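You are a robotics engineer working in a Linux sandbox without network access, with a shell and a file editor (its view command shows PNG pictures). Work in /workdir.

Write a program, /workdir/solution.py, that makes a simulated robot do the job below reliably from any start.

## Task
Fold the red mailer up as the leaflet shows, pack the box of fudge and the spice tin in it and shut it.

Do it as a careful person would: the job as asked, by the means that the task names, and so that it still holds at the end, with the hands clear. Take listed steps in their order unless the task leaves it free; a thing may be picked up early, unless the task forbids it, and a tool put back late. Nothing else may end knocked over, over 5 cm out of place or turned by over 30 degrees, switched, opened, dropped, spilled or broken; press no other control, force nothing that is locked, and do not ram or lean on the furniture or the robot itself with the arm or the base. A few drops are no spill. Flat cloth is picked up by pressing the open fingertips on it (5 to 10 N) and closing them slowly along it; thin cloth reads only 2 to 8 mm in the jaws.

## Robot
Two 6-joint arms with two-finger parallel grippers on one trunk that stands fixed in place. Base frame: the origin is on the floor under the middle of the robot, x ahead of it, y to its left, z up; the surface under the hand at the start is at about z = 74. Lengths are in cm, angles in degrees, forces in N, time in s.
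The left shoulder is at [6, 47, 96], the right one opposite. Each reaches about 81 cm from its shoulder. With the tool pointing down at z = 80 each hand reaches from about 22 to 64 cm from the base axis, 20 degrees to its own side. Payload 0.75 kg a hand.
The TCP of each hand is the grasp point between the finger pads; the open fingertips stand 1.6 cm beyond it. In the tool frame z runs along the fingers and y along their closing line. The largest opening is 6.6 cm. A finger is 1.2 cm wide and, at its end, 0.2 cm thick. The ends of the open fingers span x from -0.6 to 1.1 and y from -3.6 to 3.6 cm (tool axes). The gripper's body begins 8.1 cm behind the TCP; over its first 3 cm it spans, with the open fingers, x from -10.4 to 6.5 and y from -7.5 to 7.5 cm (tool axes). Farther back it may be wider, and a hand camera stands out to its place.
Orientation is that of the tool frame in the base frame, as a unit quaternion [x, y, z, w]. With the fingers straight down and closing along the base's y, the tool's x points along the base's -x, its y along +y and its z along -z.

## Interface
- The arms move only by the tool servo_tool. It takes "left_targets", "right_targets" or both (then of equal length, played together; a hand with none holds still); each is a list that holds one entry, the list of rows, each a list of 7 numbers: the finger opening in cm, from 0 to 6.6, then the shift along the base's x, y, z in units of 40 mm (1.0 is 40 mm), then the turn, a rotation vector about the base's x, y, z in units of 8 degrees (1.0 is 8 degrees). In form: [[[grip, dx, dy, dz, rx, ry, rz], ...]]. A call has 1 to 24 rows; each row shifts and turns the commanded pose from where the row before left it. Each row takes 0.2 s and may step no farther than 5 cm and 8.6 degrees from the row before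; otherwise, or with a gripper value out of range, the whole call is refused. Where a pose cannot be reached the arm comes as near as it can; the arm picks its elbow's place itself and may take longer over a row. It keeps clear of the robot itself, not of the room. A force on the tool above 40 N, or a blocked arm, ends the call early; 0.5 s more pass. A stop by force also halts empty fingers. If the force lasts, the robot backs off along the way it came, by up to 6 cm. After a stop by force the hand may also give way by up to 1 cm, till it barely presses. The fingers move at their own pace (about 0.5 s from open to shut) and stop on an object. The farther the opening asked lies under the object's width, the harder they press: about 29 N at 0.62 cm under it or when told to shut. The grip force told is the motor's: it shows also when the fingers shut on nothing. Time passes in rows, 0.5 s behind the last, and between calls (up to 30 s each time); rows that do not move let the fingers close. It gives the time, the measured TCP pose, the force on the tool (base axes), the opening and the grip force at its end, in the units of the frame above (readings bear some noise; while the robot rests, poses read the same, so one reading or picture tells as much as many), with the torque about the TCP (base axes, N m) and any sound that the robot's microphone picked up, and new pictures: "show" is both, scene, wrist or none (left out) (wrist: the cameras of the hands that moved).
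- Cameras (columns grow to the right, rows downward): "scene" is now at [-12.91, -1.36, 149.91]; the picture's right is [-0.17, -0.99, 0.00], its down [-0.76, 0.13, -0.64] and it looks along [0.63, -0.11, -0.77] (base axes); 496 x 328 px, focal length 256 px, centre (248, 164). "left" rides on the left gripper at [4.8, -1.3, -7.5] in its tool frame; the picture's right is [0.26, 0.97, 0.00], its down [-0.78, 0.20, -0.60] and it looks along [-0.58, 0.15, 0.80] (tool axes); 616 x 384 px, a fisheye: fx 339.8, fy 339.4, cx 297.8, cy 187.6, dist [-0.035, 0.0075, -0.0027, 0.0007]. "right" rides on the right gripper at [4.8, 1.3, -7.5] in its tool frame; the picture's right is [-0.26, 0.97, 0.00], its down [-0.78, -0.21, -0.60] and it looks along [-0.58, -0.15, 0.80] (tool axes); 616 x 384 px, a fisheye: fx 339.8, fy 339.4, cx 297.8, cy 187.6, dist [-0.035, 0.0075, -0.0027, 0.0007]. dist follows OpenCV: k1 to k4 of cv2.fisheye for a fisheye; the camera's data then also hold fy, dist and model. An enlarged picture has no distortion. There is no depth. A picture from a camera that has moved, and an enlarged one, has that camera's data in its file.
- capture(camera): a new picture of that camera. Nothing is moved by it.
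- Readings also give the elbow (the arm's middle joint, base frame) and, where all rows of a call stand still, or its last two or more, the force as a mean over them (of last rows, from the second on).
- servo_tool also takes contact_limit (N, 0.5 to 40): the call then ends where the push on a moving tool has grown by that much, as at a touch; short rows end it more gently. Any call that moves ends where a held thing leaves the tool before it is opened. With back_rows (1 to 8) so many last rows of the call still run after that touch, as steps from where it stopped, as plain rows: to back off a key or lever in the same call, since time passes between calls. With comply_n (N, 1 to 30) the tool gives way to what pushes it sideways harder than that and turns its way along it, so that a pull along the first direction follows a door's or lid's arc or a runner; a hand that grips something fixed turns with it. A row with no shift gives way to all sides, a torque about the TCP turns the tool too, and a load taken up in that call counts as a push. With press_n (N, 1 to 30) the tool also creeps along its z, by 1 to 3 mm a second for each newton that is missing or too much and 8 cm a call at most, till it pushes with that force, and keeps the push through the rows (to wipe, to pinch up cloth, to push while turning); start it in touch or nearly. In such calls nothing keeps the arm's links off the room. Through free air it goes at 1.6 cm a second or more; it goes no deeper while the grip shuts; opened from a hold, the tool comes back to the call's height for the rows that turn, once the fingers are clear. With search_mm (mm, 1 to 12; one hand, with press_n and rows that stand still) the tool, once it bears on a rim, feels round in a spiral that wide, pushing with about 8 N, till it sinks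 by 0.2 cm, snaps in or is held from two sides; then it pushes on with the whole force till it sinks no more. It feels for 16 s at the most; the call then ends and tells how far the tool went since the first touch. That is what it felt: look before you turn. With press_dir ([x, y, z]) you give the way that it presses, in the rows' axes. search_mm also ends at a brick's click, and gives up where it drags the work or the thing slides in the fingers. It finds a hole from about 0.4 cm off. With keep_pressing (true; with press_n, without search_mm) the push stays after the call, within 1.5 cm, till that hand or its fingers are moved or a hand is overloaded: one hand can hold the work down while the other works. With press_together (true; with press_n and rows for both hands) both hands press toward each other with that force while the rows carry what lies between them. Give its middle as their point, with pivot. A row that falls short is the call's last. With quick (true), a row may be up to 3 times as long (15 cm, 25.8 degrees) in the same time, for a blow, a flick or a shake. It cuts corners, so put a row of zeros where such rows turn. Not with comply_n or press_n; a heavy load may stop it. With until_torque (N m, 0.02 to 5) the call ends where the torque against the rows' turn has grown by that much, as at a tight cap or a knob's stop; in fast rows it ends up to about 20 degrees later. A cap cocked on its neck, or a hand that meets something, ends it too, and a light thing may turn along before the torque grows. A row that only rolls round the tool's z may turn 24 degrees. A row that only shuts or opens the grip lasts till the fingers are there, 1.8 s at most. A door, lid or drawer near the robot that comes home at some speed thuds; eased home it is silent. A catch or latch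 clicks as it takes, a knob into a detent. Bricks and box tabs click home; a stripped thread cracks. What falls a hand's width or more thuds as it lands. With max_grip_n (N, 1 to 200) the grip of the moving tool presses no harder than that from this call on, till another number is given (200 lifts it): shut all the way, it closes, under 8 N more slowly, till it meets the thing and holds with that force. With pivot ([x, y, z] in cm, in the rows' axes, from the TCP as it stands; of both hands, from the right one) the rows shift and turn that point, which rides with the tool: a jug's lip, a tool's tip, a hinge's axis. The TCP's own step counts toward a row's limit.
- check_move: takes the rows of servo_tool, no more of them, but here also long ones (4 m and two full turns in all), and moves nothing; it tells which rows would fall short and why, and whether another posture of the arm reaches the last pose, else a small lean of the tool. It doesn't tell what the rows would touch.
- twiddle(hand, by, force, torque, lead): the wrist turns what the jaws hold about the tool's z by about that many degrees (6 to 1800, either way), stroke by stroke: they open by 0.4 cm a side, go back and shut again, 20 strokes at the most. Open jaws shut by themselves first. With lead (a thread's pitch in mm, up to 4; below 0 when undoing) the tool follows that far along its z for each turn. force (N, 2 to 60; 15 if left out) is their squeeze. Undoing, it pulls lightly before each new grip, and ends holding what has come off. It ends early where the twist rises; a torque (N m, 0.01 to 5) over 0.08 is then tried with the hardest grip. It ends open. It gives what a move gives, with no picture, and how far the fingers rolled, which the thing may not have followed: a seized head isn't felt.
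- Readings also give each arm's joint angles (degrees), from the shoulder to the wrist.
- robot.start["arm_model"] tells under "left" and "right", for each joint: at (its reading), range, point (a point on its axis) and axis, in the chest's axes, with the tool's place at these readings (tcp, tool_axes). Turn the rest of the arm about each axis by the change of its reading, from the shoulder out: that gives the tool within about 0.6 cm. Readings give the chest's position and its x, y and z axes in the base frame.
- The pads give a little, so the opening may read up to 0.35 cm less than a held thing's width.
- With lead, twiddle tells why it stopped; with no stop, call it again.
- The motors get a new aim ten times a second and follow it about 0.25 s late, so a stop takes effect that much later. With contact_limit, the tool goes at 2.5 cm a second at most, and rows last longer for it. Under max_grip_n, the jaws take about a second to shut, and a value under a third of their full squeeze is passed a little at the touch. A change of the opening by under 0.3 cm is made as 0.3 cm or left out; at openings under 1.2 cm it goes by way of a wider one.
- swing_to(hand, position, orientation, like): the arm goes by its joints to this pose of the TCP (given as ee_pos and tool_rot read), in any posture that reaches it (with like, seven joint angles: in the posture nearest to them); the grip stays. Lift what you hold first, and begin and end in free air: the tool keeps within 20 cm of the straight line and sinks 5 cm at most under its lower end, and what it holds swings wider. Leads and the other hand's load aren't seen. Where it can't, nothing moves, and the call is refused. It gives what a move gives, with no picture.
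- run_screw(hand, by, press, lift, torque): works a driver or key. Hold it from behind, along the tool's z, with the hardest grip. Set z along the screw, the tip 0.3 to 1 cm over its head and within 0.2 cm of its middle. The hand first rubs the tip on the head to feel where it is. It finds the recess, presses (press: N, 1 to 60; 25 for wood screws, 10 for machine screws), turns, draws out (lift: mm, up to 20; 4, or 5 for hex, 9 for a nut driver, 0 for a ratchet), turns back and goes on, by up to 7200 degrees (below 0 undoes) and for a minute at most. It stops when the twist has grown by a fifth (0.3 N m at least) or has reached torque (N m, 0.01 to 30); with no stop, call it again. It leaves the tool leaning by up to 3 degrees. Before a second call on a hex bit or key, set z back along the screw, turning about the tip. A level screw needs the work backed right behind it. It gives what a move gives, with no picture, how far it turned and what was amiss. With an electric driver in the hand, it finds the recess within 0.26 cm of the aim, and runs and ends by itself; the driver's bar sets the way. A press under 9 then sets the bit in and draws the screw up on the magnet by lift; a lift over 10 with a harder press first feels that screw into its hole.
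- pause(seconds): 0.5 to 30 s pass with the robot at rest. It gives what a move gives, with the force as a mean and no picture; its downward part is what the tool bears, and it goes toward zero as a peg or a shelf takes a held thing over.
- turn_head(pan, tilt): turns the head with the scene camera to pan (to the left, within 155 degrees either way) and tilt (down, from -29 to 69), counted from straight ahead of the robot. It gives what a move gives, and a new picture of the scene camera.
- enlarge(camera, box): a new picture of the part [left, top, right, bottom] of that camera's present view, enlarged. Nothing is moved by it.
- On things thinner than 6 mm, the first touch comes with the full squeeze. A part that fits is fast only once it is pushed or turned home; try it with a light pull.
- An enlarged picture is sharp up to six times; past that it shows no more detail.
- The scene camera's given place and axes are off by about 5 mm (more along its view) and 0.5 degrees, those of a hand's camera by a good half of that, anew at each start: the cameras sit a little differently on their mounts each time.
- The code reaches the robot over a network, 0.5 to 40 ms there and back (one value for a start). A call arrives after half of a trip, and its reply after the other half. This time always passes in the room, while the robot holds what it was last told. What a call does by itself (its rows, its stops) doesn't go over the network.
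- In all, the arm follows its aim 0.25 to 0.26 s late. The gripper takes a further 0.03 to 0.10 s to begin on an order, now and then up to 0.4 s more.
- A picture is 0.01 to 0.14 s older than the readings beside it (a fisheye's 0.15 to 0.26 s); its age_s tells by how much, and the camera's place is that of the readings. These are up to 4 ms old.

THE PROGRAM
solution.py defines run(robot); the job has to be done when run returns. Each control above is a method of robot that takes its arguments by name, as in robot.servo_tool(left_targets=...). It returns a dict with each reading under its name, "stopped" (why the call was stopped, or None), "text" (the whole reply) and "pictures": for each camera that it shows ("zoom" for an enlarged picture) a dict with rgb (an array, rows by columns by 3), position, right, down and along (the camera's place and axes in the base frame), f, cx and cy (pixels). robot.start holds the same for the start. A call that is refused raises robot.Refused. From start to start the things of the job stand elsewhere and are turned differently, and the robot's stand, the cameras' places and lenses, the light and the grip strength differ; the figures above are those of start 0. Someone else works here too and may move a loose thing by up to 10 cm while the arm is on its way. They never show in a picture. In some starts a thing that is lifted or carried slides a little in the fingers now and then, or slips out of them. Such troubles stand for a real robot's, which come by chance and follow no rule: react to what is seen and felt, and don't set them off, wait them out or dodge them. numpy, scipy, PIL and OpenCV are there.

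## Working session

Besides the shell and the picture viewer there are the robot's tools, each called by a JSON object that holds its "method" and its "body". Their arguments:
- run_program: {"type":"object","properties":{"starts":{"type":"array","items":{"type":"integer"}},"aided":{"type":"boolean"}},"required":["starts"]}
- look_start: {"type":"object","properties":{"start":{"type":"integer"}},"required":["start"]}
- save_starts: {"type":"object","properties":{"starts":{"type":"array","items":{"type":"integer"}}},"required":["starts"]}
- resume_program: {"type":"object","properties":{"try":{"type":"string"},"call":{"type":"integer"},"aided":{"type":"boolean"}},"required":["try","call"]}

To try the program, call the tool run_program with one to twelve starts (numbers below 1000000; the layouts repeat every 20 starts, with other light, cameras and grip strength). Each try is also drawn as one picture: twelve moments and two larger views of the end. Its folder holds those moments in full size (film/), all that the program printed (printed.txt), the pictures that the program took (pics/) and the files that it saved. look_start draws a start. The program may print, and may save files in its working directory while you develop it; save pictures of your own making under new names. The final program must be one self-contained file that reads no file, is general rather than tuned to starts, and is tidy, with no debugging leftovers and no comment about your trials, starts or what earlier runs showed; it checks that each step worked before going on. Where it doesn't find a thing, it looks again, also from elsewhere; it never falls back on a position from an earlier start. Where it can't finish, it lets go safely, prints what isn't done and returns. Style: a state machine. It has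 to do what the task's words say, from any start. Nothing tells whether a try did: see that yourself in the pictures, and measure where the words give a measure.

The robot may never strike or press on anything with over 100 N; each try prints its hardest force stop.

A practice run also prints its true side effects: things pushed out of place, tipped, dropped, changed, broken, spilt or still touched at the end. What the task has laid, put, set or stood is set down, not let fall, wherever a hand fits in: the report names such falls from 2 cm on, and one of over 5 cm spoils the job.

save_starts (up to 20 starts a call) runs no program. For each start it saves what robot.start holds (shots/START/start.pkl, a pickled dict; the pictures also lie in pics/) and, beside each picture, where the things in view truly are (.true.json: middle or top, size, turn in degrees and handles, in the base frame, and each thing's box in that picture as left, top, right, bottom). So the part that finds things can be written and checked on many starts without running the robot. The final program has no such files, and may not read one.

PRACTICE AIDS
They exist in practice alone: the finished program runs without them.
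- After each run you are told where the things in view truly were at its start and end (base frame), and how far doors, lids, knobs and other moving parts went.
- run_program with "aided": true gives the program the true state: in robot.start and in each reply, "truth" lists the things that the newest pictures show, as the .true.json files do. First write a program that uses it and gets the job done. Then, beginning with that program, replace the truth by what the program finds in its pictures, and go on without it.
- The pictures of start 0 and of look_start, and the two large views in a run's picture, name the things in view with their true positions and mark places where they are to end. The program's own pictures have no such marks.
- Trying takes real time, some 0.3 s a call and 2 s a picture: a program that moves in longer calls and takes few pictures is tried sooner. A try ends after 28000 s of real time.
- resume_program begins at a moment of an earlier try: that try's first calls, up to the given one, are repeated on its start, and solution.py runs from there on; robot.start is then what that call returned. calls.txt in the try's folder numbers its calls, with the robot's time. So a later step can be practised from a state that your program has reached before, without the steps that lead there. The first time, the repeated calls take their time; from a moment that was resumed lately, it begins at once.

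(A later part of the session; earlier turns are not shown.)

```bash
cd /workdir && ls . src dev runs && wc -l src/*.py dev/*.py && cat src/a_core.py
```

```text
.:
__pycache__
dev
geo0.py
pics
runs
shots
solution.py
src
start0

dev:
aid.py
aid2.py
build.sh
cal1.py
cal2.py
cal3.py
cal4.py
e1.py
e10.py
e2.py
e3.py
e4.py
e5.py
e6.py
e7.py
e8.py
e9.py
fake.py
fit1.py
fit2.py
fit3.py
gr.py
kin.py
lib0.py
model.py
mont.py
rect.py
top.py
watchdog.py

runs:
002_start10
003_start17
004_start13
005_start18
006_start18
007_start18
008_start13
008_start18
008_start5
009_start18
009_start38
009_start53
010_start18
010_start38
010_start58
010_start78
011_start0
011_start14
011_start5

src:
a_core.py
b_arms.py
c_model.py
d_calib.py
h_moves.py
  198 src/a_core.py
  178 src/b_arms.py
   88 src/c_model.py
  104 src/d_calib.py
  135 src/h_moves.py
   49 dev/aid.py
   34 dev/aid2.py
   48 dev/cal1.py
   46 dev/cal2.py
    9 dev/cal3.py
   11 dev/cal4.py
   28 dev/e1.py
   13 dev/e10.py
   24 dev/e2.py
   20 dev/e3.py
   22 dev/e4.py
   38 dev/e5.py
   31 dev/e6.py
   35 dev/e7.py
   29 dev/e8.py
   55 dev/e9.py
   35 dev/fake.py
    5 dev/fit1.py
   38 dev/fit2.py
   44 dev/fit3.py
   20 dev/gr.py
   34 dev/kin.py
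   83 dev/lib0.py
   62 dev/model.py
   12 dev/mont.py
   20 dev/rect.py
   17 dev/top.py
   19 dev/watchdog.py
 1584 total
from functools import lru_cache

import cv2
import numpy as np
from scipy.optimize import least_squares
from scipy.spatial.transform import Rotation

# --------------------------------------------------------------------------
# Geometry (cm and degrees throughout)
# --------------------------------------------------------------------------
TABLE = 74.0
UP = np.array([0.0, 0.0, 1.0])
HANDS = ("left", "right")


class Trouble(Exception):
    """A step did not go as planned."""


def unit(v):
    v = np.asarray(v, float)
    return v / np.linalg.norm(v)


def sind(a):
    return np.sin(np.radians(a))


def cosd(a):
    return np.cos(np.radians(a))


def wrap(a, period=360.0):
    return (a + period / 2) % period - period / 2


def rot_x(a):
    c, s = cosd(a), sind(a)
    return np.array([[1, 0, 0], [0, c, -s], [0, s, c]])


def rot_y(a):
    c, s = cosd(a), sind(a)
    return np.array([[c, 0, s], [0, 1, 0], [-s, 0, c]])


def rot_z(a):
    c, s = cosd(a), sind(a)
    return np.array([[c, -s, 0], [s, c, 0], [0, 0, 1]])


def from_rotvec(w):
    return cv2.Rodrigues(np.radians(np.asarray(w, float)))[0]


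def to_rotvec(R):
    return np.degrees(Rotation.from_matrix(R).as_rotvec())


def tool_frame(z, y):
    """Tool axes with the fingers along z and closing as nearly along y as can be."""
    z = unit(z)
    y = unit(np.asarray(y, float) - z * (z @ y))
    return np.column_stack([np.cross(y, z), y, z])


def steps_between(a, b, step, turn):
    need = max(np.linalg.norm(b[0] - a[0]) / step, np.linalg.norm(to_rotvec(b[1] @ a[1].T)) / turn)
    return max(1, int(np.ceil(need - 1e-6)))


def through(poses, step=1.0, turn=6.0):
    """Poses (p, R, opening) on straight lines through some poses, the first left out."""
    way = []
    for a, b in zip(poses, poses[1:]):
        n, w = steps_between(a, b, step, turn), to_rotvec(b[1] @ a[1].T)
        way += [(a[0] + (b[0] - a[0]) * f, from_rotvec(w * f) @ a[1], a[2] + (b[2] - a[2]) * f) for f in np.arange(1, n + 1) / n]
    return way


def moved(pose, shift, opening=None):
    return pose[0] + shift, pose[1], pose[2] if opening is None else opening


# --------------------------------------------------------------------------
# Arm kinematics
# --------------------------------------------------------------------------
MIRROR = {"left": -1.0, "right": 1.0}
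SHOULDER = {"left": np.array([6.0, 47.0, 96.0]), "right": np.array([6.0, -47.0, 96.0])}
UPPER_ARM = np.array([6.0, 0.0, 30.0])
FOREARM = 30.0
WRIST_TO_TCP = 20.0
FLANGE = np.array([[0.0, 0, 1], [0, 1, 0], [-1, 0, 0]])
JOINT_RANGE = np.array([[-170, 170], [-100, 66], [16, 172], [-168, 168], [9, 121], [-168, 168]], float)


def arm_chain(hand, q):
    """TCP, tool axes, joint axes and a point on each joint axis."""
    s = MIRROR[hand]
    waist = rot_z(s * q[0])
    upper = waist @ rot_y(q[1])
    fore = upper @ rot_y(q[2] - 90)
    rolled = fore @ rot_x(s * q[3])
    bent = rolled @ rot_y(q[4])
    elbow = SHOULDER[hand] + upper @ UPPER_ARM
    wrist = elbow + FOREARM * fore[:, 0]
    axes = np.array([s * UP, waist[:, 1], waist[:, 1], s * fore[:, 0], rolled[:, 1], s * bent[:, 0]])
    points = np.array([SHOULDER[hand], SHOULDER[hand], elbow, wrist, wrist, wrist])
    return wrist + WRIST_TO_TCP * bent[:, 0], bent @ rot_x(s * q[5]) @ FLANGE, axes, points


def forward(hand, q):
    return arm_chain(hand, q)[:2]


def inverse(hand, p, R):
    """Joint angles for a pose (elbow up, wrist bent forward), or None if it is too far."""
    s = MIRROR[hand]
    w = p - WRIST_TO_TCP * R[:, 2] - SHOULDER[hand]
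    a, d = np.linalg.norm(UPPER_ARM), np.linalg.norm(w)
    if not 10.0 < d < a + FOREARM - 0.01:
        return None
    waist = np.degrees(np.arctan2(w[1], w[0]))
    rise = np.degrees(np.arcsin(w[2] / d))
    upper = rise + np.degrees(np.arccos((a * a + d * d - FOREARM**2) / (2 * a * d)))
    fore = rise - np.degrees(np.arccos((FOREARM**2 + d * d - a * a) / (2 * FOREARM * d)))
    shoulder = np.degrees(np.arctan2(UPPER_ARM[2], UPPER_ARM[0])) - upper
    W = (rot_z(waist) @ rot_y(-fore)).T @ R @ FLANGE.T
    wrist = np.degrees([np.arctan2(W[1, 0], -W[2, 0]), np.arccos(np.clip(W[0, 0], -1, 1)), np.arctan2(W[0, 1], W[0, 2])])
    return np.array([s * waist, shoulder, 90 - fore - shoulder, s * wrist[0], wrist[1], s * wrist[2]])


def joint_margin(q):
    """Degrees left to the nearest end of the joints' working ranges."""
    return -99.0 if q is None else float(min((q - JOINT_RANGE[:, 0]).min(), (JOINT_RANGE[:, 1] - q).min()))


# --------------------------------------------------------------------------
# The shape of a hand, for keeping clear
# --------------------------------------------------------------------------
OPEN, SHUT = 6.6, 0.0
TIP = np.array([0.25, 0.0, 1.6])
PLATFORM_EDGE, PLATFORM_TOP = 17.0, 83.3


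def hand_boxes(opening):
    """(low corner, high corner) of the boxes that make up a hand, in tool axes."""
    boxes = [((-2.3, -7.5, -10.2), (2.3, 7.5, -7.6)), ((-12.0, -2.4, -13.5), (-2.3, 2.4, -8.6)),
             ((2.3, -2.6, -10.0), (6.5, 2.6, -7.0)), ((-3.0, -3.0, -23.0), (3.0, 3.0, -10.2))]
    for low, high, half, thick in ((0.4, 1.6, 0.8, 0.45), (-1.4, 0.4, 1.3, 1.05), (-3.2, -1.4, 1.9, 1.7), (-7.6, -3.2, 2.6, 2.3)):
        boxes.append(((0.25 - half, opening / 2, low), (0.25 + half, opening / 2 + thick, high)))
        boxes.append(((0.25 - half, -opening / 2 - thick, low), (0.25 + half, -opening / 2, high)))
    return np.array(boxes)


@lru_cache(maxsize=None)
def hand_points(opening):
    """Points along the edges of a hand's boxes."""
    points = []
    for low, high in hand_boxes(opening):
        grid = np.stack(np.meshgrid(*[np.linspace(a, b, 2 + int((b - a) / 2.2)) for a, b in zip(low, high)]), -1).reshape(-1, 3)
        points.append(grid[((grid == low) | (grid == high)).sum(1) >= 2])
    return np.concatenate(points)


def hand_cloud(pose):
    return pose[0] + hand_points(round(float(pose[2]), 1)) @ pose[1].T


def distance_to_hand(points, pose):
    """Distance of the nearest of some points from a hand at (p, R, opening); below 0 inside it."""
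    boxes = hand_boxes(pose[2])
    local = ((points - pose[0]) @ pose[1])[:, None]
    gap = np.maximum(boxes[:, 0] - local, local - boxes[:, 1])
    return float((np.linalg.norm(np.maximum(gap, 0), axis=-1) + np.minimum(gap.max(-1), 0)).min())


def hands_gap(a, b):
    return min(distance_to_hand(hand_cloud(a), b), distance_to_hand(hand_cloud(b), a))


def platform_gap(pose):
    cloud = hand_cloud(pose)
    return float(np.maximum(cloud[:, 0] - PLATFORM_EDGE, cloud[:, 2] - PLATFORM_TOP).min())


def hand_frame(lean, closing, camera):
    """Tool axes for a hand that leans by the level vector `lean` (degrees), its fisheye on the side `camera`."""
    angle = np.linalg.norm(lean)
    R = tool_frame(-UP * cosd(angle) - np.asarray(lean) / max(angle, 1e-9) * sind(angle), closing)
    return R if R[:, 0] @ camera > 0 else R @ rot_z(180)


def tips_at(point, R, opening=SHUT, finger=None):
    """The pose with the fingertips' middle at a point, or the pad's tip of the finger on the side `finger`."""
    tip = TIP if finger is None else TIP + [0, np.sign(R[:, 1] @ finger) * opening / 2, 0]
    return point - R @ tip, R, opening
```

```bash
cd /workdir && cat src/b_arms.py src/c_model.py
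```

```text
# --------------------------------------------------------------------------
# Moving the soft arms precisely
# --------------------------------------------------------------------------
STICTION = np.array([0.15, 0.96, 0.40, 0.22, 0.27, 0.21])
CREEP = np.array([0.1, 0.04, 0.14, 0.25, 0.4, 0.5])
ROW_SHIFT, ROW_TURN = 4.9, 8.4


def sag(hand, q):
    """How far gravity draws each joint from its aim."""
    _, R, axes, points = arm_chain(hand, q)
    lever = np.cross(-UP, axes)
    upper, fore, tool = lever @ (points[2] - points[1]) / 30, lever @ (points[3] - points[2]) / 30, lever @ R[:, 2]
    return np.array([0, 0.67 * upper[1] + 0.98 * fore[1], 0.35 * fore[2], 0.43 * tool[3], 0.47 * tool[4], 0])


class Arm:
    """One arm: what it was told, where it is, and what its readings are off by."""

    def __init__(self, hand, reading):
        self.hand = hand
        self.zero = np.zeros(6)
        self.mount = np.zeros(6)
        self.lag = np.zeros(6)
        self.sent = (np.array(reading[hand + "_ee_pos"]), Rotation.from_quat(reading[hand + "_tool_rot"]).as_matrix())
        self.time = reading["t"]
        self.read(reading)
        self.grip = min(OPEN, self.width)
        self.goal = self.q.copy()
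        self.learn()

    def read(self, reading):
        self.read_pose = (np.array(reading[self.hand + "_ee_pos"]),
                          Rotation.from_quat(reading[self.hand + "_tool_rot"]).as_matrix())
        q = inverse(self.hand, *self.read_pose)
        self.q = np.delete(reading[self.hand + "_joint angles"], 2) if q is None else q
        self.force = np.array(reading[self.hand + "_wrist_force"])
        self.width = reading[self.hand + "_grip_width"]

    @property
    def pose(self):
        """Where the tool truly is."""
        return *forward(self.hand, self.q + self.zero), self.grip

    @property
    def tips(self):
        p, R, _ = self.pose
        return p + R @ TIP

    @property
    def target(self):
        """Where the tool was last meant to go."""
        return *forward(self.hand, self.goal + self.zero), self.grip

    def learn(self):
        """With the hand in free air: note the offset between commands and the motors' aim."""
        p, R = forward(self.hand, self.q - self.lag - sag(self.hand, self.q))
        self.offset = (p - self.sent[0], self.sent[1].T @ R)

    def rest(self, until):
        """Standing joints creep toward their aim."""
        eased = self.lag * np.exp(-CREEP * max(0.0, until - self.time))
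        self.goal = self.goal + eased - self.lag
        self.lag, self.time = eased, until

    def solve(self, p, R):
        q = inverse(self.hand, p, R)
        if joint_margin(q) < -3:
            raise Trouble(f"the {self.hand} hand cannot reach {np.round(p, 1)}")
        return q - self.zero

    def joint_way(self, pose, step=4.0, turn=7.0):
        """Poses on the way there by the joints."""
        a, b = self.goal + self.zero, self.solve(*pose[:2]) + self.zero
        probe = [forward(self.hand, a + (b - a) * k / 8) for k in range(9)]
        n = 8 * max(max(np.linalg.norm(y[0] - x[0]) / step, np.linalg.norm(to_rotvec(y[1] @ x[1].T)) / turn)
                    for x, y in zip(probe, probe[1:]))
        n = max(1, int(np.ceil(max(n, np.abs(b - a).max() / 12))))
        return [(*forward(self.hand, a + (b - a) * k / n), pose[2]) for k in range(1, n + 1)]

    def aims(self, poses):
        """Commanded poses that lead the joints by their friction; the first only takes up the slack."""
        joints = [self.solve(*pose[:2]) for pose in poses]
        out = []
        for k, q in enumerate(joints):
            step = q - self.goal
            self.lag = np.where(np.abs(step) > 0.02, -np.sign(step) * STICTION, self.lag)
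            for aim in ([self.goal, q] if k == 0 else [q]):
                p, R = forward(self.hand, aim - self.lag - sag(self.hand, aim))
                out.append((p - self.offset[0], R @ self.offset[1].T))
            self.goal = q
        return out


class Rig:
    """Both arms and the cameras."""

    def __init__(self, robot):
        self.robot = robot
        self.reply = robot.start
        self.arms = {hand: Arm(hand, robot.start) for hand in HANDS}

    def __getitem__(self, hand):
        return self.arms[hand]

    def call(self, tool, **arguments):
        self.reply = getattr(self.robot, tool)(**arguments)
        if "left_ee_pos" in self.reply:
            for arm in self.arms.values():
                arm.read(self.reply)
        return self.reply

    def check(self, ways):
        """Refuse ways that are out of reach or bring the hands into each other."""
        for hand, way in ways.items():
            for pose in way:
                self[hand].solve(*pose[:2])
        limit = min(0.2, hands_gap(self["left"].pose, self["right"].pose) - 0.2)
        for k in range(max(map(len, ways.values()))):
            if hands_gap(*[ways[hand][k] if hand in ways else self[hand].pose for hand in HANDS]) < limit:
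                raise Trouble("the hands would meet")

    def follow(self, ways, free=False, settle=0, **options):
        """Lead the hands through lists of true poses (p, R, opening), one pose a row.

        free says that the hands end in free air. Returns why the motion was stopped, or None.
        """
        count = max(map(len, ways.values()))
        ways = {hand: list(way) + [way[-1]] * (count - len(way) + settle) for hand, way in ways.items()}
        self.check(ways)
        aims, grips, rows = {}, {}, {hand: [] for hand in ways}
        for hand, way in ways.items():
            self[hand].rest(self.reply["t"])
            aims[hand], grips[hand] = self[hand].aims(way), [self[hand].grip] + [pose[2] for pose in way]
        for k in range(count + settle + 1):
            parts = max(steps_between(self[h].sent, aims[h][k], ROW_SHIFT, ROW_TURN) for h in ways)
            for hand in ways:
                arm, (p, R) = self[hand], aims[hand][k]
                row = [grips[hand][k], *((p - arm.sent[0]) / 4 / parts), *(to_rotvec(R @ arm.sent[1].T) / 8 / parts)]
                rows[hand] += [[float(x) for x in row]] * parts
                arm.sent, arm.grip = (p, R), grips[hand][k]
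        total, show = len(rows[hand]), options.pop("show", None)
        size = int(np.ceil(total / np.ceil(total / 24)))
        for first in range(0, total, size):
            batch = {hand + "_targets": [rows[hand][first:first + size]] for hand in ways}
            if show and first + size >= total:
                batch["show"] = show
            if self.call("servo_tool", **batch, **options)["stopped"]:
                for arm in self.arms.values():
                    arm.goal, arm.lag = arm.q.copy(), np.zeros(6)
                    arm.learn()
                break
        for hand in ways:
            arm = self[hand]
            arm.time = self.reply["t"]
            if free or options.get("press_n"):
                arm.goal = arm.q.copy()
                arm.learn()
        return self.reply["stopped"]

    def line(self, hand, *poses, step=1.0, turn=6.0, **options):
        """Straight lines from pose to pose."""
        return self.follow({hand: through([self[hand].target, *poses], step, turn)}, **options)

    def travel(self, goals, **options):
        """Through free air by the joints."""
        return self.follow({hand: self[hand].joint_way(pose) for hand, pose in goals.items()}, free=True, **options)

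    def press(self, hand, force, direction=-UP, rows=6, **options):
        """Creep along a direction until the hand pushes with this force."""
        arm = self[hand]
        self.call("servo_tool", **{hand + "_targets": [[[float(arm.grip)] + [0.0] * 6] * rows]},
                  press_n=force, press_dir=[float(x) for x in direction], **options)
        arm.goal, arm.time = arm.q.copy(), self.reply["t"]
        arm.learn()
        return self.reply["stopped"]


# --------------------------------------------------------------------------
# The mailer: panels of the blank in its own axes (u across, v toward the lid)
# --------------------------------------------------------------------------
CARD = 0.28
SIDES = {"L": -1.0, "R": 1.0}


def build_panels():
    """name: (parent, point on the crease, crease axis, outline)."""

    def both(half):
        return half + [(-u, v) for u, v in half[::-1]]

    panels = {
        "base": (None, None, None, both([(8.83, -5.4), (8.83, 5.4)])),
        "front": ("base", (0, -5.4), (-1, 0), both([(0.4, -10.85), (0.85, -11.2), (1.1, -11.9), (8.48, -11.9), (8.48, -5.4)])),
        "back": ("base", (0, 5.4), (1, 0), both([(8.48, 5.4), (8.48, 11.9)])),
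        "lid": ("back", (0, 11.9), (1, 0), both([(7.75, 11.9), (7.75, 22.38)])),
        "flap": ("lid", (0, 22.38), (1, 0),
                 both([(7.25, 22.38), (7.25, 26.1), (7.05, 27.0), (6.6, 27.65), (5.95, 28.1), (5.1, 28.28)])),
    }
    ear = [(8.48, 5.75), (13.1, 5.75), (13.45, 6.1), (13.45, 10.1), (11.0, 11.55), (8.48, 11.65)]
    wing = [(7.75, 12.2), (8.6, 12.35), (9.7, 12.85), (11.0, 13.85), (12.2, 15.1), (13.3, 16.55), (13.3, 19.8), (7.75, 21.75)]
    for side, s in SIDES.items():
        for name, parent, outline in (
            ("back ear", "back", ear),
            ("front ear", "front", [(u, -v) for u, v in ear]),
            ("outer", "base", [(8.83, -5.52), (15.33, -5.52), (15.33, 5.52), (8.83, 5.52)]),
            ("top", "outer " + side, [(15.33, -5.12), (16.02, -5.12), (16.02, 5.12), (15.33, 5.12)]),
            ("inner", "top " + side, [(16.02, -5.12), (22.28, -4.85), (22.28, 4.85), (16.02, 5.12)]),
            ("wing", "lid", wing),
        ):
            panels[f"{name} {side}"] = (parent, (s * outline[0][0], 0), (0, -s), [(s * u, v) for u, v in outline])
    return panels


PANELS = build_panels()


class Mailer:
    """Where the mailer lies and how far each crease is folded."""

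    def __init__(self, x, y, yaw, angles=None):
        self.x, self.y, self.yaw = x, y, yaw
        self.angles = dict.fromkeys(PANELS, 0.0) | (angles or {})

    @property
    def axes(self):
        return rot_z(self.yaw)

    def at(self, u, v, height=0.0):
        return np.array([self.x, self.y, TABLE]) + self.axes @ [u, v, height]

    def panel_poses(self):
        """For each panel, (R, t) that take its flat mid-plane points to the base frame."""
        poses = {}
        for name, (parent, point, axis, _) in PANELS.items():
            if parent is None:
                poses[name] = (self.axes, self.at(0, 0, CARD / 2))
            else:
                R, t = poses[parent]
                fold, crease = from_rotvec(self.angles[name] * np.array([*axis, 0.0])), np.array([*point, 0.0])
                poses[name] = (R @ fold, t + R @ (crease - fold @ crease))
        return poses


def flat_outline(step=0.5):
    """Points and outward normals along the rim of the flat blank."""
    outlines = [np.array(panel[3], "f4") for panel in PANELS.values()]
    points, normals = [], []
    for outline in outlines:
        turn = np.sign(cv2.contourArea(outline, True))
        for a, b in zip(outline.astype(float), np.roll(outline, -1, 0).astype(float)):
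            count = max(1, int(np.linalg.norm(b - a) / step))
            normal = turn * unit([b[1] - a[1], a[0] - b[0]])
            for k in range(count):
                p = a + (b - a) * (k + 0.5) / count
                covered = any(cv2.pointPolygonTest(o, tuple(p + 0.45 * normal), False) >= 0 for o in outlines)
                on_tab = abs(p[0]) > 22 and 1.5 < abs(p[1]) < 4.2
                if not covered and not on_tab:
                    points.append([*p, CARD])
                    normals.append([*normal, 0.0])
    return np.array(points), np.array(normals)


RIM_POINTS, RIM_NORMALS = flat_outline()
```

```bash
cd /workdir && cat src/h_moves.py dev/e10.py dev/aid.py dev/aid2.py dev/watchdog.py dev/build.sh
```

```text
# --------------------------------------------------------------------------
# Moves on the mailer
# --------------------------------------------------------------------------
HAND_OF = {"L": "left", "R": "right"}
OTHER = {"left": "right", "right": "left", "L": "R", "R": "L"}
WORK_PLACE = (34.6, 5.5, -90.0)


def toward_shoulder(hand, point):
    return unit((SHOULDER[hand] - point) * [1, 1, 0])


def reachable(hand, poses, margin=2.0):
    return all(joint_margin(inverse(hand, *pose[:2])) > margin and platform_gap(pose) > 0.3 for pose in poses)


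class Moves:
    """What the hands can do to the mailer."""

    def __init__(self, rig):
        self.rig = rig
        self.mailer = None

    def rest_pose(self, hand):
        s = -MIRROR[hand]
        return np.array([31.0, 5.0 + 27.0 * s, 95.0]), hand_frame([0, 0, 0], [1, 0, 0], [0, -s, 0]), self.rig[hand].grip

    def rise(self, *hands, height=84.0):
        """Straight up until the fingertips are at a height."""
        low = [hand for hand in hands if self.rig[hand].tips[2] < height - 0.5]
        if low:
            self.rig.follow({hand: through([self.rig[hand].pose, moved(self.rig[hand].pose, UP * (height - self.rig[hand].tips[2]))], 2.5)
                             for hand in low}, free=True)

    def withdraw(self, *hands):
        self.rise(*hands)
        self.rig.travel({hand: self.rest_pose(hand) for hand in hands})

    def come_down(self, poses, above=0.7, height=83.0):
        """Bring hands from above to a little over some poses."""
        ways = {}
        for hand, pose in poses.items():
            high = moved(pose, UP * max(above + 1, height - (pose[0] + pose[1] @ TIP)[2]))
            ways[hand] = self.rig[hand].joint_way(high) + through([high, moved(pose, UP * (above + 1))], 2.5)
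        self.rig.follow(ways, free=True)
        self.rig.follow({hand: through([self.rig[hand].target, moved(pose, UP * above)], 0.6) for hand, pose in poses.items()}, free=True)

    def bear_down(self, hand, force, keep=False):
        direction = unit(-UP + 0.3 * toward_shoulder(hand, self.rig[hand].tips))
        self.rig.press(hand, force, direction, **({"keep_pressing": True} if keep else {}))

    def hold_base(self, side, v, u=6.6):
        """Pin the base to the table with shut fingers, the hand leaning out to its side."""
        m, s, hand = self.mailer, SIDES[side], HAND_OF[side]
        U, V, _ = m.axes.T
        self.come_down({hand: tips_at(m.at(s * u, v, CARD), hand_frame(22 * s * U, V, -s * U))}, above=0.5)
        self.bear_down(hand, 16, keep=True)

    def slide_blank(self, goal):
        """Slide the flat blank toward a place with a fingertip of each hand on it."""
        m = self.mailer
        turn = wrap(goal.yaw - m.yaw)
        count = int(np.ceil(max(np.hypot(goal.x - m.x, goal.y - m.y) / 0.8, abs(turn) / 2.0, 1)))
        places = [Mailer(m.x + (goal.x - m.x) * f, m.y + (goal.y - m.y) * f, m.yaw + turn * f) for f in np.linspace(0, 1, count + 1)]
        spots = [(0, 0), (0, 17), (0, 25)] + [(s * u, v) for s in (-1, 1) for u, v in ((12, 0), (19, 0), (5, 0), (10.5, 17.5))]

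        def way(hand, spot, lean):
            out = []
            for place in places:
                point = place.at(*spot, CARD)
                back = toward_shoulder(hand, point)
                out.append(tips_at(point, hand_frame(lean * back, np.cross(UP, back), back)))
            return out

        options = {hand: [] for hand in HANDS}
        for hand in HANDS:
            for spot in spots:
                for lean in (0, 15, 30):
                    poses = way(hand, spot, lean)
                    if reachable(hand, poses[::4] + [poses[-1], moved(poses[0], 8 * UP), moved(poses[-1], 8 * UP)], 5):
                        options[hand].append((spot, lean, poses))
                        break
        pairs = [(min(np.hypot(*np.subtract(a[0], b[0])), 32) - 0.1 * (a[1] + b[1]), a[2], b[2])
                 for a in options["left"] for b in options["right"]
                 if min(hands_gap(a[2][k], b[2][k]) for k in (0, count // 2, count)) > 2.5 and a[2][0][0][1] > b[2][0][0][1]]
        if not pairs:
            raise Trouble("found no way to slide the blank")
        ways = dict(zip(HANDS, max(pairs, key=lambda pair: pair[0])[1:]))
        self.come_down({hand: ways[hand][0] for hand in HANDS}, above=0.5)
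        for first in range(0, count, 12):
            for hand in HANDS:
                self.bear_down(hand, 9)
            depth = {hand: self.rig[hand].tips[2] - TABLE - CARD for hand in HANDS}
            self.rig.follow({hand: [moved(pose, UP * depth[hand]) for pose in ways[hand][first + 1:first + 13]] for hand in HANDS})
        self.rise(*HANDS)

    def crease(self, hand, hinge, out, length, angle, camera, lean=10.0, opening=3.2):
        """Turn a flat panel up by its edge with one finger's pad, and on over its crease to an angle."""
        R = hand_frame(lean * out, out, camera)

        def at(a, radius, lift=0.0):
            return tips_at(hinge + radius * (out * cosd(a) + UP * sind(a)) + lift * UP, R, opening, out)

        def radius(a):
            return np.interp(a, [0, 35, 80], [length - 0.45, length - 0.45, length - 1.3])

        self.come_down({hand: at(0, length + 0.8, -CARD / 2)})
        way = through([self.rig[hand].target, at(0, length + 0.8, -0.25)], 0.5)
        way += through([way[-1], at(0, radius(0), -0.2)], 0.35)
        way += [at(a, radius(a)) for a in (*range(3, 43, 3), *range(48, int(angle) - 3, 8))]
        self.rig.follow({hand: way + [at(angle, radius(angle))]}, settle=2)
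        self.note("creased")
        rest = 0.6 * angle
        back = [at(a, radius(a)) for a in np.arange(angle - 10, rest, -14)]
        self.rig.follow({hand: back + through([back[-1], at(rest - 32, length), at(rest - 32, length + 1.5)], 1.5)}, free=True)
        self.rise(hand)

    def pinch_front_ear(self, side):
        """Sweep a front ear round with one finger and pinch it against the standing wall."""
        m, s, hand = self.mailer, SIDES[side], HAND_OF[side]
        U, V, _ = m.axes.T
        R = hand_frame([0, 0, 0], V, -s * U)

        def at(u, v, opening):
            return tips_at(m.at(s * (8.48 + u), v - 5.4, 3.4), R, opening, V)

        sweep = [at(3.6, -2.6, 3.8), at(3.9, -0.6, 3.8), at(3.6, 1.4, 3.8), at(2.4, 2.9, 3.8), at(0.8, 3.5, 3.8), at(-0.8, 3.3, 3.6),
                 at(-2.0, 2.3, 2.6), at(-2.6, 1.2, 1.5)]
        self.come_down({hand: sweep[0]}, above=0.0)
        self.rig.follow({hand: through(sweep + [at(-2.7, 0.2, 0.3)], 0.8)}, settle=4)
        self.note("pinched")
        self.rig.line(hand, *sweep[:2:-1], at(3.2, 2.9, 3.8), step=1.0, free=True)
        self.rise(hand)


WALL=1200
def run(robot):
    rig,J=begin(robot)
    for k in range(2):
        m=J.mailer
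        if np.hypot(m.x-WORK_PLACE[0],m.y-WORK_PLACE[1])<1.0 and abs(wrap(m.yaw-WORK_PLACE[2]))<3: break
        J.slide_blank(Mailer(*WORK_PLACE)); J.note('slid')
    J.withdraw(*HANDS); mark(rig,'placed')
    J.hold_base('R',3.4); J.note('held'); m=J.mailer; U,V,_=m.axes.T
    J.crease('left',m.at(-4.5,-5.4,CARD/2),-V,6.5,174,U,lean=6,opening=OPEN); J.note('front'); mark(rig,'front')
    J.pinch_front_ear('L'); J.note('front ear'); m=J.mailer; U,V,_=m.axes.T
    J.crease('left',m.at(-8.48,7.2,CARD/2),-U,4.97,170,-V); J.note('back ear'); mark(rig,'ears')

# ---- development aids
import os, pickle, json
np.set_printoptions(precision=2, suppress=True, linewidth=220)
NUM=int(os.getcwd().split('start')[-1].split('_')[0]) if 'start' in os.getcwd() else 0
NAMES={'front wall':'front','back wall':'back','lid':'lid','tuck flap':'flap'}
for _w,_s in (('left','L'),('right','R')):
    for _a,_b in (('back ear','back ear'),('front ear','front ear'),('outer wall','outer'),('wall top','top'),('inner wall','inner'),('lid wing','wing')): NAMES[f'{_w} {_a}']=f'{_b} {_s}'
def truth(r): return {NAMES.get(t['name'].replace('red mailer ',''),t['name']):t for t in r.get('truth',[])}
def true_mailer(r):
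    T=truth(r); m=T['red mailer']; return Mailer(*m['centre'][:2],m['yaw'],{n:t['now'] for n,t in T.items() if 'now' in t})
def report(r,tag=''):
    T=truth(r); o=tag
    if 'red mailer' in T: m=T['red mailer']; o+=f" M={m['centre']} {m['yaw']} tilt {m['tilt']}"
    for n in sorted(T):
        if 'now' in T[n] and abs(T[n]['now'])>0.25: o+=f" | {n} {T[n]['now']}"
    print(o)
def say(rig,tag='',hands=HANDS):
    o=f"{tag} t={rig.reply['t']}"
    for h in hands:
        a=rig[h]; o+=f" | {h[0]} p={a.pose[0]} e={a.pose[0]-a.target[0]} F={a.force} g={a.width}"
    if rig.reply.get('stopped'): o+=' STOP '+str(rig.reply['stopped'])
    for l in rig.reply['text'].split('\n'):
        if not any(l.startswith(k) for k in ('t:','left_','right_','chest','head','left joints','right joints','picture')): o+='\n    >> '+l[:300]
    print(o)
def zoom(rig,centre,radius):
    c=rig.scene; x,y=project(c,centre); r=c['f']*radius/((centre-c['position'])@c['along'])
    box=[max(0,x-r*1.5),max(0,y-r),min(496,x+r*1.5),min(328,y+r)]
    return rig.robot.enlarge(camera='scene',box=[int(round(b)) for b in box])
DOWN=tool_frame(-UP,np.array([0,1.0,0]))
def dev_calibrate(rig,blank,doubt=(0.1,0.1,0.4)):
    views=[]
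    c=blank.at(0,2)
    for k,(roll,tx,ty,z) in enumerate([(0,0,0,90),(55,0,10,86),(55,25,-10,88),(-35,10,-15,85),(-35,-15,15,89)]):
        goals={}
        for h in HANDS:
            s=-MIRROR[h]
            R=rot_x(-s*tx)@rot_y(ty)@rot_z(-s*roll)@DOWN
            p=np.array([c[0]-1-3*(roll<0),c[1]+s*(16 if roll>0 else 12),z])
            for i in range(30):
                if joint_margin(inverse(h,p,R))>6: break
                p=p+unit((SHOULDER[h]-p)*[1,1,0])
            goals[h]=(p,R,OPEN)
        rig.travel(goals,settle=2,show='wrist')
        for h in HANDS: views.append((h,rig[h].q.copy(),rig.reply['pictures'][h]))
    t=time.time(); blank,good=calibrate(rig,views,blank,doubt)
    print('calibrated',good,round(time.time()-t,1),[ (rig[h].zero,rig[h].mount) for h in HANDS],blank.x,blank.y,blank.yaw)
    return blank
import time

def _note(self,tag):
    say(self.rig,tag); look_true(self,tag)
def look_true(self,tag='look'):
    m=self.mailer
    r=zoom(self.rig,m.at(0,4,3),19); report(r,'   '+tag); T=truth(r)
    ang=dict(m.angles); ang.update({n:t['now'] for n,t in T.items() if 'now' in t})
    if 'red mailer' in T:
        t=T['red mailer']; new=Mailer(*t['centre'][:2],t['yaw'],ang)
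        P=[(PANELS[n][1],T[n]['pivot']) for n in T if n in('outer L','outer R','front','back')]
        far=[(n,T[n]['centre']) for n in T if n in PANELS and n in('inner L','inner R','lid','flap') and abs(T[n]['centre'][2]-74.15)<0.12]
        d=[]
        for n,c in far:
            a=np.degrees(np.arctan2(c[1]-new.y,c[0]-new.x))-{'inner L':180,'inner R':0,'lid':90,'flap':90}[n]; d.append(wrap(a-new.yaw))
        if d: new.yaw+=np.clip(np.mean(d),-0.5,0.5)
        self.mailer=new
    else: m.angles=ang
    self.T=T
    return self.mailer
Moves.note=_note; Moves.look=look_true
def begin(robot):
    rig=Rig(robot); J=Moves(rig); f=f'/workdir/dev/state/{NUM}.pkl'
    if robot.start['t']==0:
        J.mailer=dev_calibrate(rig,true_mailer(robot.start)); os.makedirs('/workdir/dev/state',exist_ok=True)
        pickle.dump(dict(cal={h:(rig[h].zero,rig[h].mount) for h in HANDS},scene={k:v for k,v in robot.start['pictures']['scene'].items() if k!='rgb'}),open(f,'wb'))
    S=pickle.load(open(f,'rb')); rig.scene=S['scene']
    for h in HANDS: rig[h].zero,rig[h].mount=S['cal'][h]
    if J.mailer is None:
        J.mailer=Mailer(*WORK_PLACE); J.look('resumed')
        for h in HANDS:
            if rig[h].grip<0.9: rig[h].grip=0.0
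    return rig,J
CALLS=[0]
def mark(rig,tag): print('#### MARK',tag,'t',rig.reply['t'])

# ---- development watchdog
import signal, faulthandler, sys, traceback
_run=run
def run(robot):
    real=sys.stdout; sys.stdout=open('log.txt','w',buffering=1)
    limit=globals().get('WALL',900)
    def boom(*a): raise TimeoutError('wall limit')
    try:
        signal.signal(signal.SIGALRM,boom); signal.alarm(limit)
    except ValueError: print('no alarm')
    try: faulthandler.dump_traceback_later(limit+90,exit=True,file=open('hang.txt','w'))
    except Exception as e: print('no faulthandler',e)
    try: _run(robot)
    except BaseException: traceback.print_exc(file=sys.stdout)
    finally:
        signal.alarm(0); faulthandler.cancel_dump_traceback_later()
        if 'finish' in globals(): finish()
    sys.stdout.close(); sys.stdout=real
#!/bin/bash
cd /workdir; cat src/[a-y]_*.py dev/aid.py dev/aid2.py "$@" dev/watchdog.py > solution.py; python3 -m py_compile solution.py && echo built
```

{"method": "run_program", "body": {"starts": [0,13], "aided": true}}

```text
start 0: the program ran to its end; ended at 56 s after 28 calls; force stops 1, the hardest at 42 N; side effects: gift mailer is still touched; picture: runs/012_start0/film.png
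truly, at the start (base frame, cm): red mailer middle [37.1, 13.8, 74.1], turned -60.0 degrees; box of fudge middle [46.4, -17.6, 74.9], turned 20.0 degrees; red mailer inside top [37.4, 14.0, 74.3], turned -60.0 degrees; spice tin middle [61.3, -19.2, 74.9], turned -130.0 degrees; red mailer right inner wall middle [46.6, -2.9, 74.1], turned to 0.0 degrees (shut 90.0, open 0.0); red mailer right front ear middle [35.1, 0.1, 74.1], turned to -0.0 degrees (shut 90.0, open 0.0); red mailer right wall top middle [44.9, 0.1, 74.1], turned to 0.0 degrees (shut 90.0, open 0.0); red mailer front wall middle [29.6, 9.5, 74.1], turned to 0.0 degrees (shut 90.0, open 0.0); red mailer left front ear middle [24.3, 19.0, 74.1], turned to -0.0 degrees (shut 90.0, open 0.0); red mailer left outer wall middle [31.1, 24.3, 74.1], turned to -0.0 degrees (shut 90.0, open 0.0); red mailer right outer wall middle [43.1, 3.3, 74.1], turned to -0.0 degrees (shut 90.0, open 0.0); red mailer left wall top middle [29.3, 27.4, 74.1], turned to 0.0 degrees (shut 90.0, open 0.0); red mailer back wall middle [44.6, 18.1, 74.1], turned to -0.0 degrees (shut 90.0, open 0.0); red mailer left back ear middle [39.0, 27.4, 74.1], turned to 0.0 degrees (shut 90.0, open 0.0); red mailer left inner wall middle [27.5, 30.4, 74.1], turned to 0.0 degrees (shut 90.0, open 0.0); red mailer right back ear middle [49.9, 8.5, 74.1], turned to 0.0 degrees (shut 90.0, open 0.0)
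truly, at the end (base frame, cm): red mailer middle [32.4, 5.4, 74.1], turned -78.0 degrees; box of fudge middle [46.4, -17.6, 74.9], turned 20.0 degrees; red mailer inside top [32.8, 5.5, 74.3], turned -78.0 degrees; spice tin middle [61.3, -19.2, 74.9], turned -130.0 degrees; red mailer right back ear middle [43.0, -3.5, 74.2], turned to 0.0 degrees (shut 90.0, open 0.0); red mailer right outer wall middle [34.9, -6.4, 74.2], turned to 0.0 degrees (shut 90.0, open 0.0); red mailer back wall middle [40.9, 7.2, 74.2], turned to 0.0 degrees (shut 90.0, open 0.0); red mailer right wall top middle [35.6, -10.0, 74.2], turned to -0.0 degrees (shut 90.0, open 0.0); red mailer right inner wall middle [36.4, -13.4, 74.2], turned to 0.0 degrees (shut 90.0, open 0.0); red mailer right front ear middle [26.3, -7.0, 74.2], turned to 0.0 degrees (shut 90.0, open 0.0); red mailer right lid wing middle [51.3, -1.0, 74.2], turned to 0.0 degrees (shut 90.0, open 0.0); red mailer front wall middle [24.0, 3.6, 74.2], turned to 0.0 degrees (shut 90.0, open 0.0); red mailer lid middle [49.2, 8.9, 74.2], turned to -0.0 degrees (shut 90.0, open 0.0); red mailer left back ear middle [38.5, 17.8, 74.2], turned to 0.0 degrees (shut 90.0, open 0.0); red mailer left outer wall middle [30.0, 17.2, 74.2], turned to 0.0 degrees (shut 90.0, open 0.0); red mailer left front ear middle [21.9, 14.3, 74.2], turned to 0.0 degrees (shut 90.0, open 0.0)
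truly, parts that move: red mailer right inner wall turns from 90 (shut) to 0 (open) degrees: 0 at the start, 0 to 0.1 on the way, 0 at the end; red mailer right front ear turns from 90 (shut) to 0 (open) degrees: -0 at the start, -0 to -0 on the way, 0 at the end; red mailer right wall top turns from 90 (shut) to 0 (open) degrees: 0 at the start, -0.1 to 0 on the way, -0 at the end; red mailer front wall turns from 90 (shut) to 0 (open) degrees: 0 at the start, 0 to 0 on the way, 0 at the end; red mailer left front ear turns from 90 (shut) to 0 (open) degrees: -0 at the start, -0 to -0 on the way, 0 at the end; red mailer left outer wall turns from 90 (shut) to 0 (open) degrees: -0 at the start, -0 to -0 on the way, 0 at the end; red mailer right outer wall turns from 90 (shut) to 0 (open) degrees: -0 at the start, -0 to -0 on the way, 0 at the end; red mailer left wall top turns from 90 (shut) to 0 (open) degrees: 0 at the start, -0.1 to 0.1 on the way, -0.1 at the end

start 13: the program ran to its end; ended at 100 s after 52 calls; force stops 1, the hardest at 44 N; side effects: gift mailer is still touched; picture: runs/012_start13/film.png
truly, at the start (base frame, cm): red mailer middle [33.2, 8.8, 74.1], turned -50.0 degrees; box of fudge middle [48.3, -19.3, 74.9], turned 10.0 degrees; red mailer inside top [33.5, 9.1, 74.3], turned -50.0 degrees; spice tin middle [59.1, -10.1, 74.9], turned -24.0 degrees; red mailer left back ear middle [32.8, 22.6, 74.1], turned to 0.0 degrees (shut 90.0, open 0.0); red mailer back wall middle [39.9, 14.4, 74.1], turned to -0.0 degrees (shut 90.0, open 0.0); red mailer left lid wing middle [40.0, 27.5, 74.1], turned to 0.0 degrees (shut 90.0, open 0.0); red mailer lid middle [46.4, 19.8, 74.1], turned to -0.0 degrees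 (shut 90.0, open 0.0); red mailer left outer wall middle [25.5, 18.2, 74.1], turned to -0.0 degrees (shut 90.0, open 0.0); red mailer right front ear middle [33.5, -5.0, 74.1], turned to -0.0 degrees (shut 90.0, open 0.0); red mailer left wall top middle [23.2, 20.9, 74.1], turned to 0.0 degrees (shut 90.0, open 0.0); red mailer tuck flap middle [52.6, 24.9, 74.1], turned to -0.0 degrees (shut 90.0, open 0.0); red mailer left inner wall middle [20.9, 23.6, 74.1], turned to 0.0 degrees (shut 90.0, open 0.0); red mailer right back ear middle [46.7, 5.9, 74.1], turned to 0.0 degrees (shut 90.0, open 0.0); red mailer right wall top middle [43.2, -3.2, 74.1], turned to 0.0 degrees (shut 90.0, open 0.0); red mailer right inner wall middle [45.4, -6.0, 74.1], turned to 0.0 degrees (shut 90.0, open 0.0)
truly, at the end (base frame, cm): red mailer middle [34.7, 4.7, 74.2], turned -88.0 degrees; box of fudge middle [48.3, -19.3, 74.9], turned 10.0 degrees; red mailer inside top [35.1, 4.7, 74.3], turned -88.0 degrees; spice tin middle [59.1, -10.1, 74.9], turned -24.0 degrees; red mailer right back ear middle [43.6, -5.8, 74.2], turned to 0.0 degrees (shut 90.0, open 0.0); red mailer right outer wall middle [35.1, -7.4, 74.2], turned to 0.0 degrees (shut 90.0, open 0.0); red mailer back wall middle [43.3, 5.0, 74.2], turned to -0.0 degrees (shut 90.0, open 0.0); red mailer right wall top middle [35.3, -11.0, 74.2], turned to -0.0 degrees (shut 90.0, open 0.0); red mailer left back ear middle [42.7, 15.9, 74.2], turned to 0.3 degrees (shut 90.0, open 0.0); red mailer right inner wall middle [35.4, -14.5, 74.2], turned to 0.0 degrees (shut 90.0, open 0.0); red mailer right front ear middle [26.6, -6.5, 74.2], turned to 0.0 degrees (shut 90.0, open 0.0); red mailer right lid wing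 middle [52.2, -4.7, 74.2], turned to 0.0 degrees (shut 90.0, open 0.0); red mailer left outer wall middle [34.2, 16.8, 74.2], turned to 0.0 degrees (shut 90.0, open 0.0); red mailer left lid wing middle [51.4, 15.5, 74.2], turned to 0.0 degrees (shut 90.0, open 0.0); red mailer front wall middle [26.1, 4.3, 74.2], turned to 0.0 degrees (shut 90.0, open 0.0); red mailer lid middle [51.8, 5.4, 74.1], turned to 0.0 degrees (shut 90.0, open 0.0)
truly, parts that move: red mailer left back ear turns from 90 (shut) to 0 (open) degrees: 0 at the start, 0 to 0.3 on the way, 0.3 at the end; red mailer back wall turns from 90 (shut) to 0 (open) degrees: -0 at the start, -0 to -0 on the way, -0 at the end; red mailer left lid wing turns from 90 (shut) to 0 (open) degrees: 0 at the start, 0 to 0 on the way, 0 at the end; red mailer lid turns from 90 (shut) to 0 (open) degrees: -0 at the start, -0 to -0 on the way, 0 at the end; red mailer left outer wall turns from 90 (shut) to 0 (open) degrees: -0 at the start, -0 to -0 on the way, 0 at the end; red mailer right front ear turns from 90 (shut) to 0 (open) degrees: -0 at the start, -0 to -0 on the way, 0 at the end; red mailer left wall top turns from 90 (shut) to 0 (open) degrees: 0 at the start, -0.1 to 0 on the way, -0.1 at the end; red mailer tuck flap turns from 90 (shut) to 0 (open) degrees: -0 at the start, -0 to -0 on the way, 0 at the end
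```

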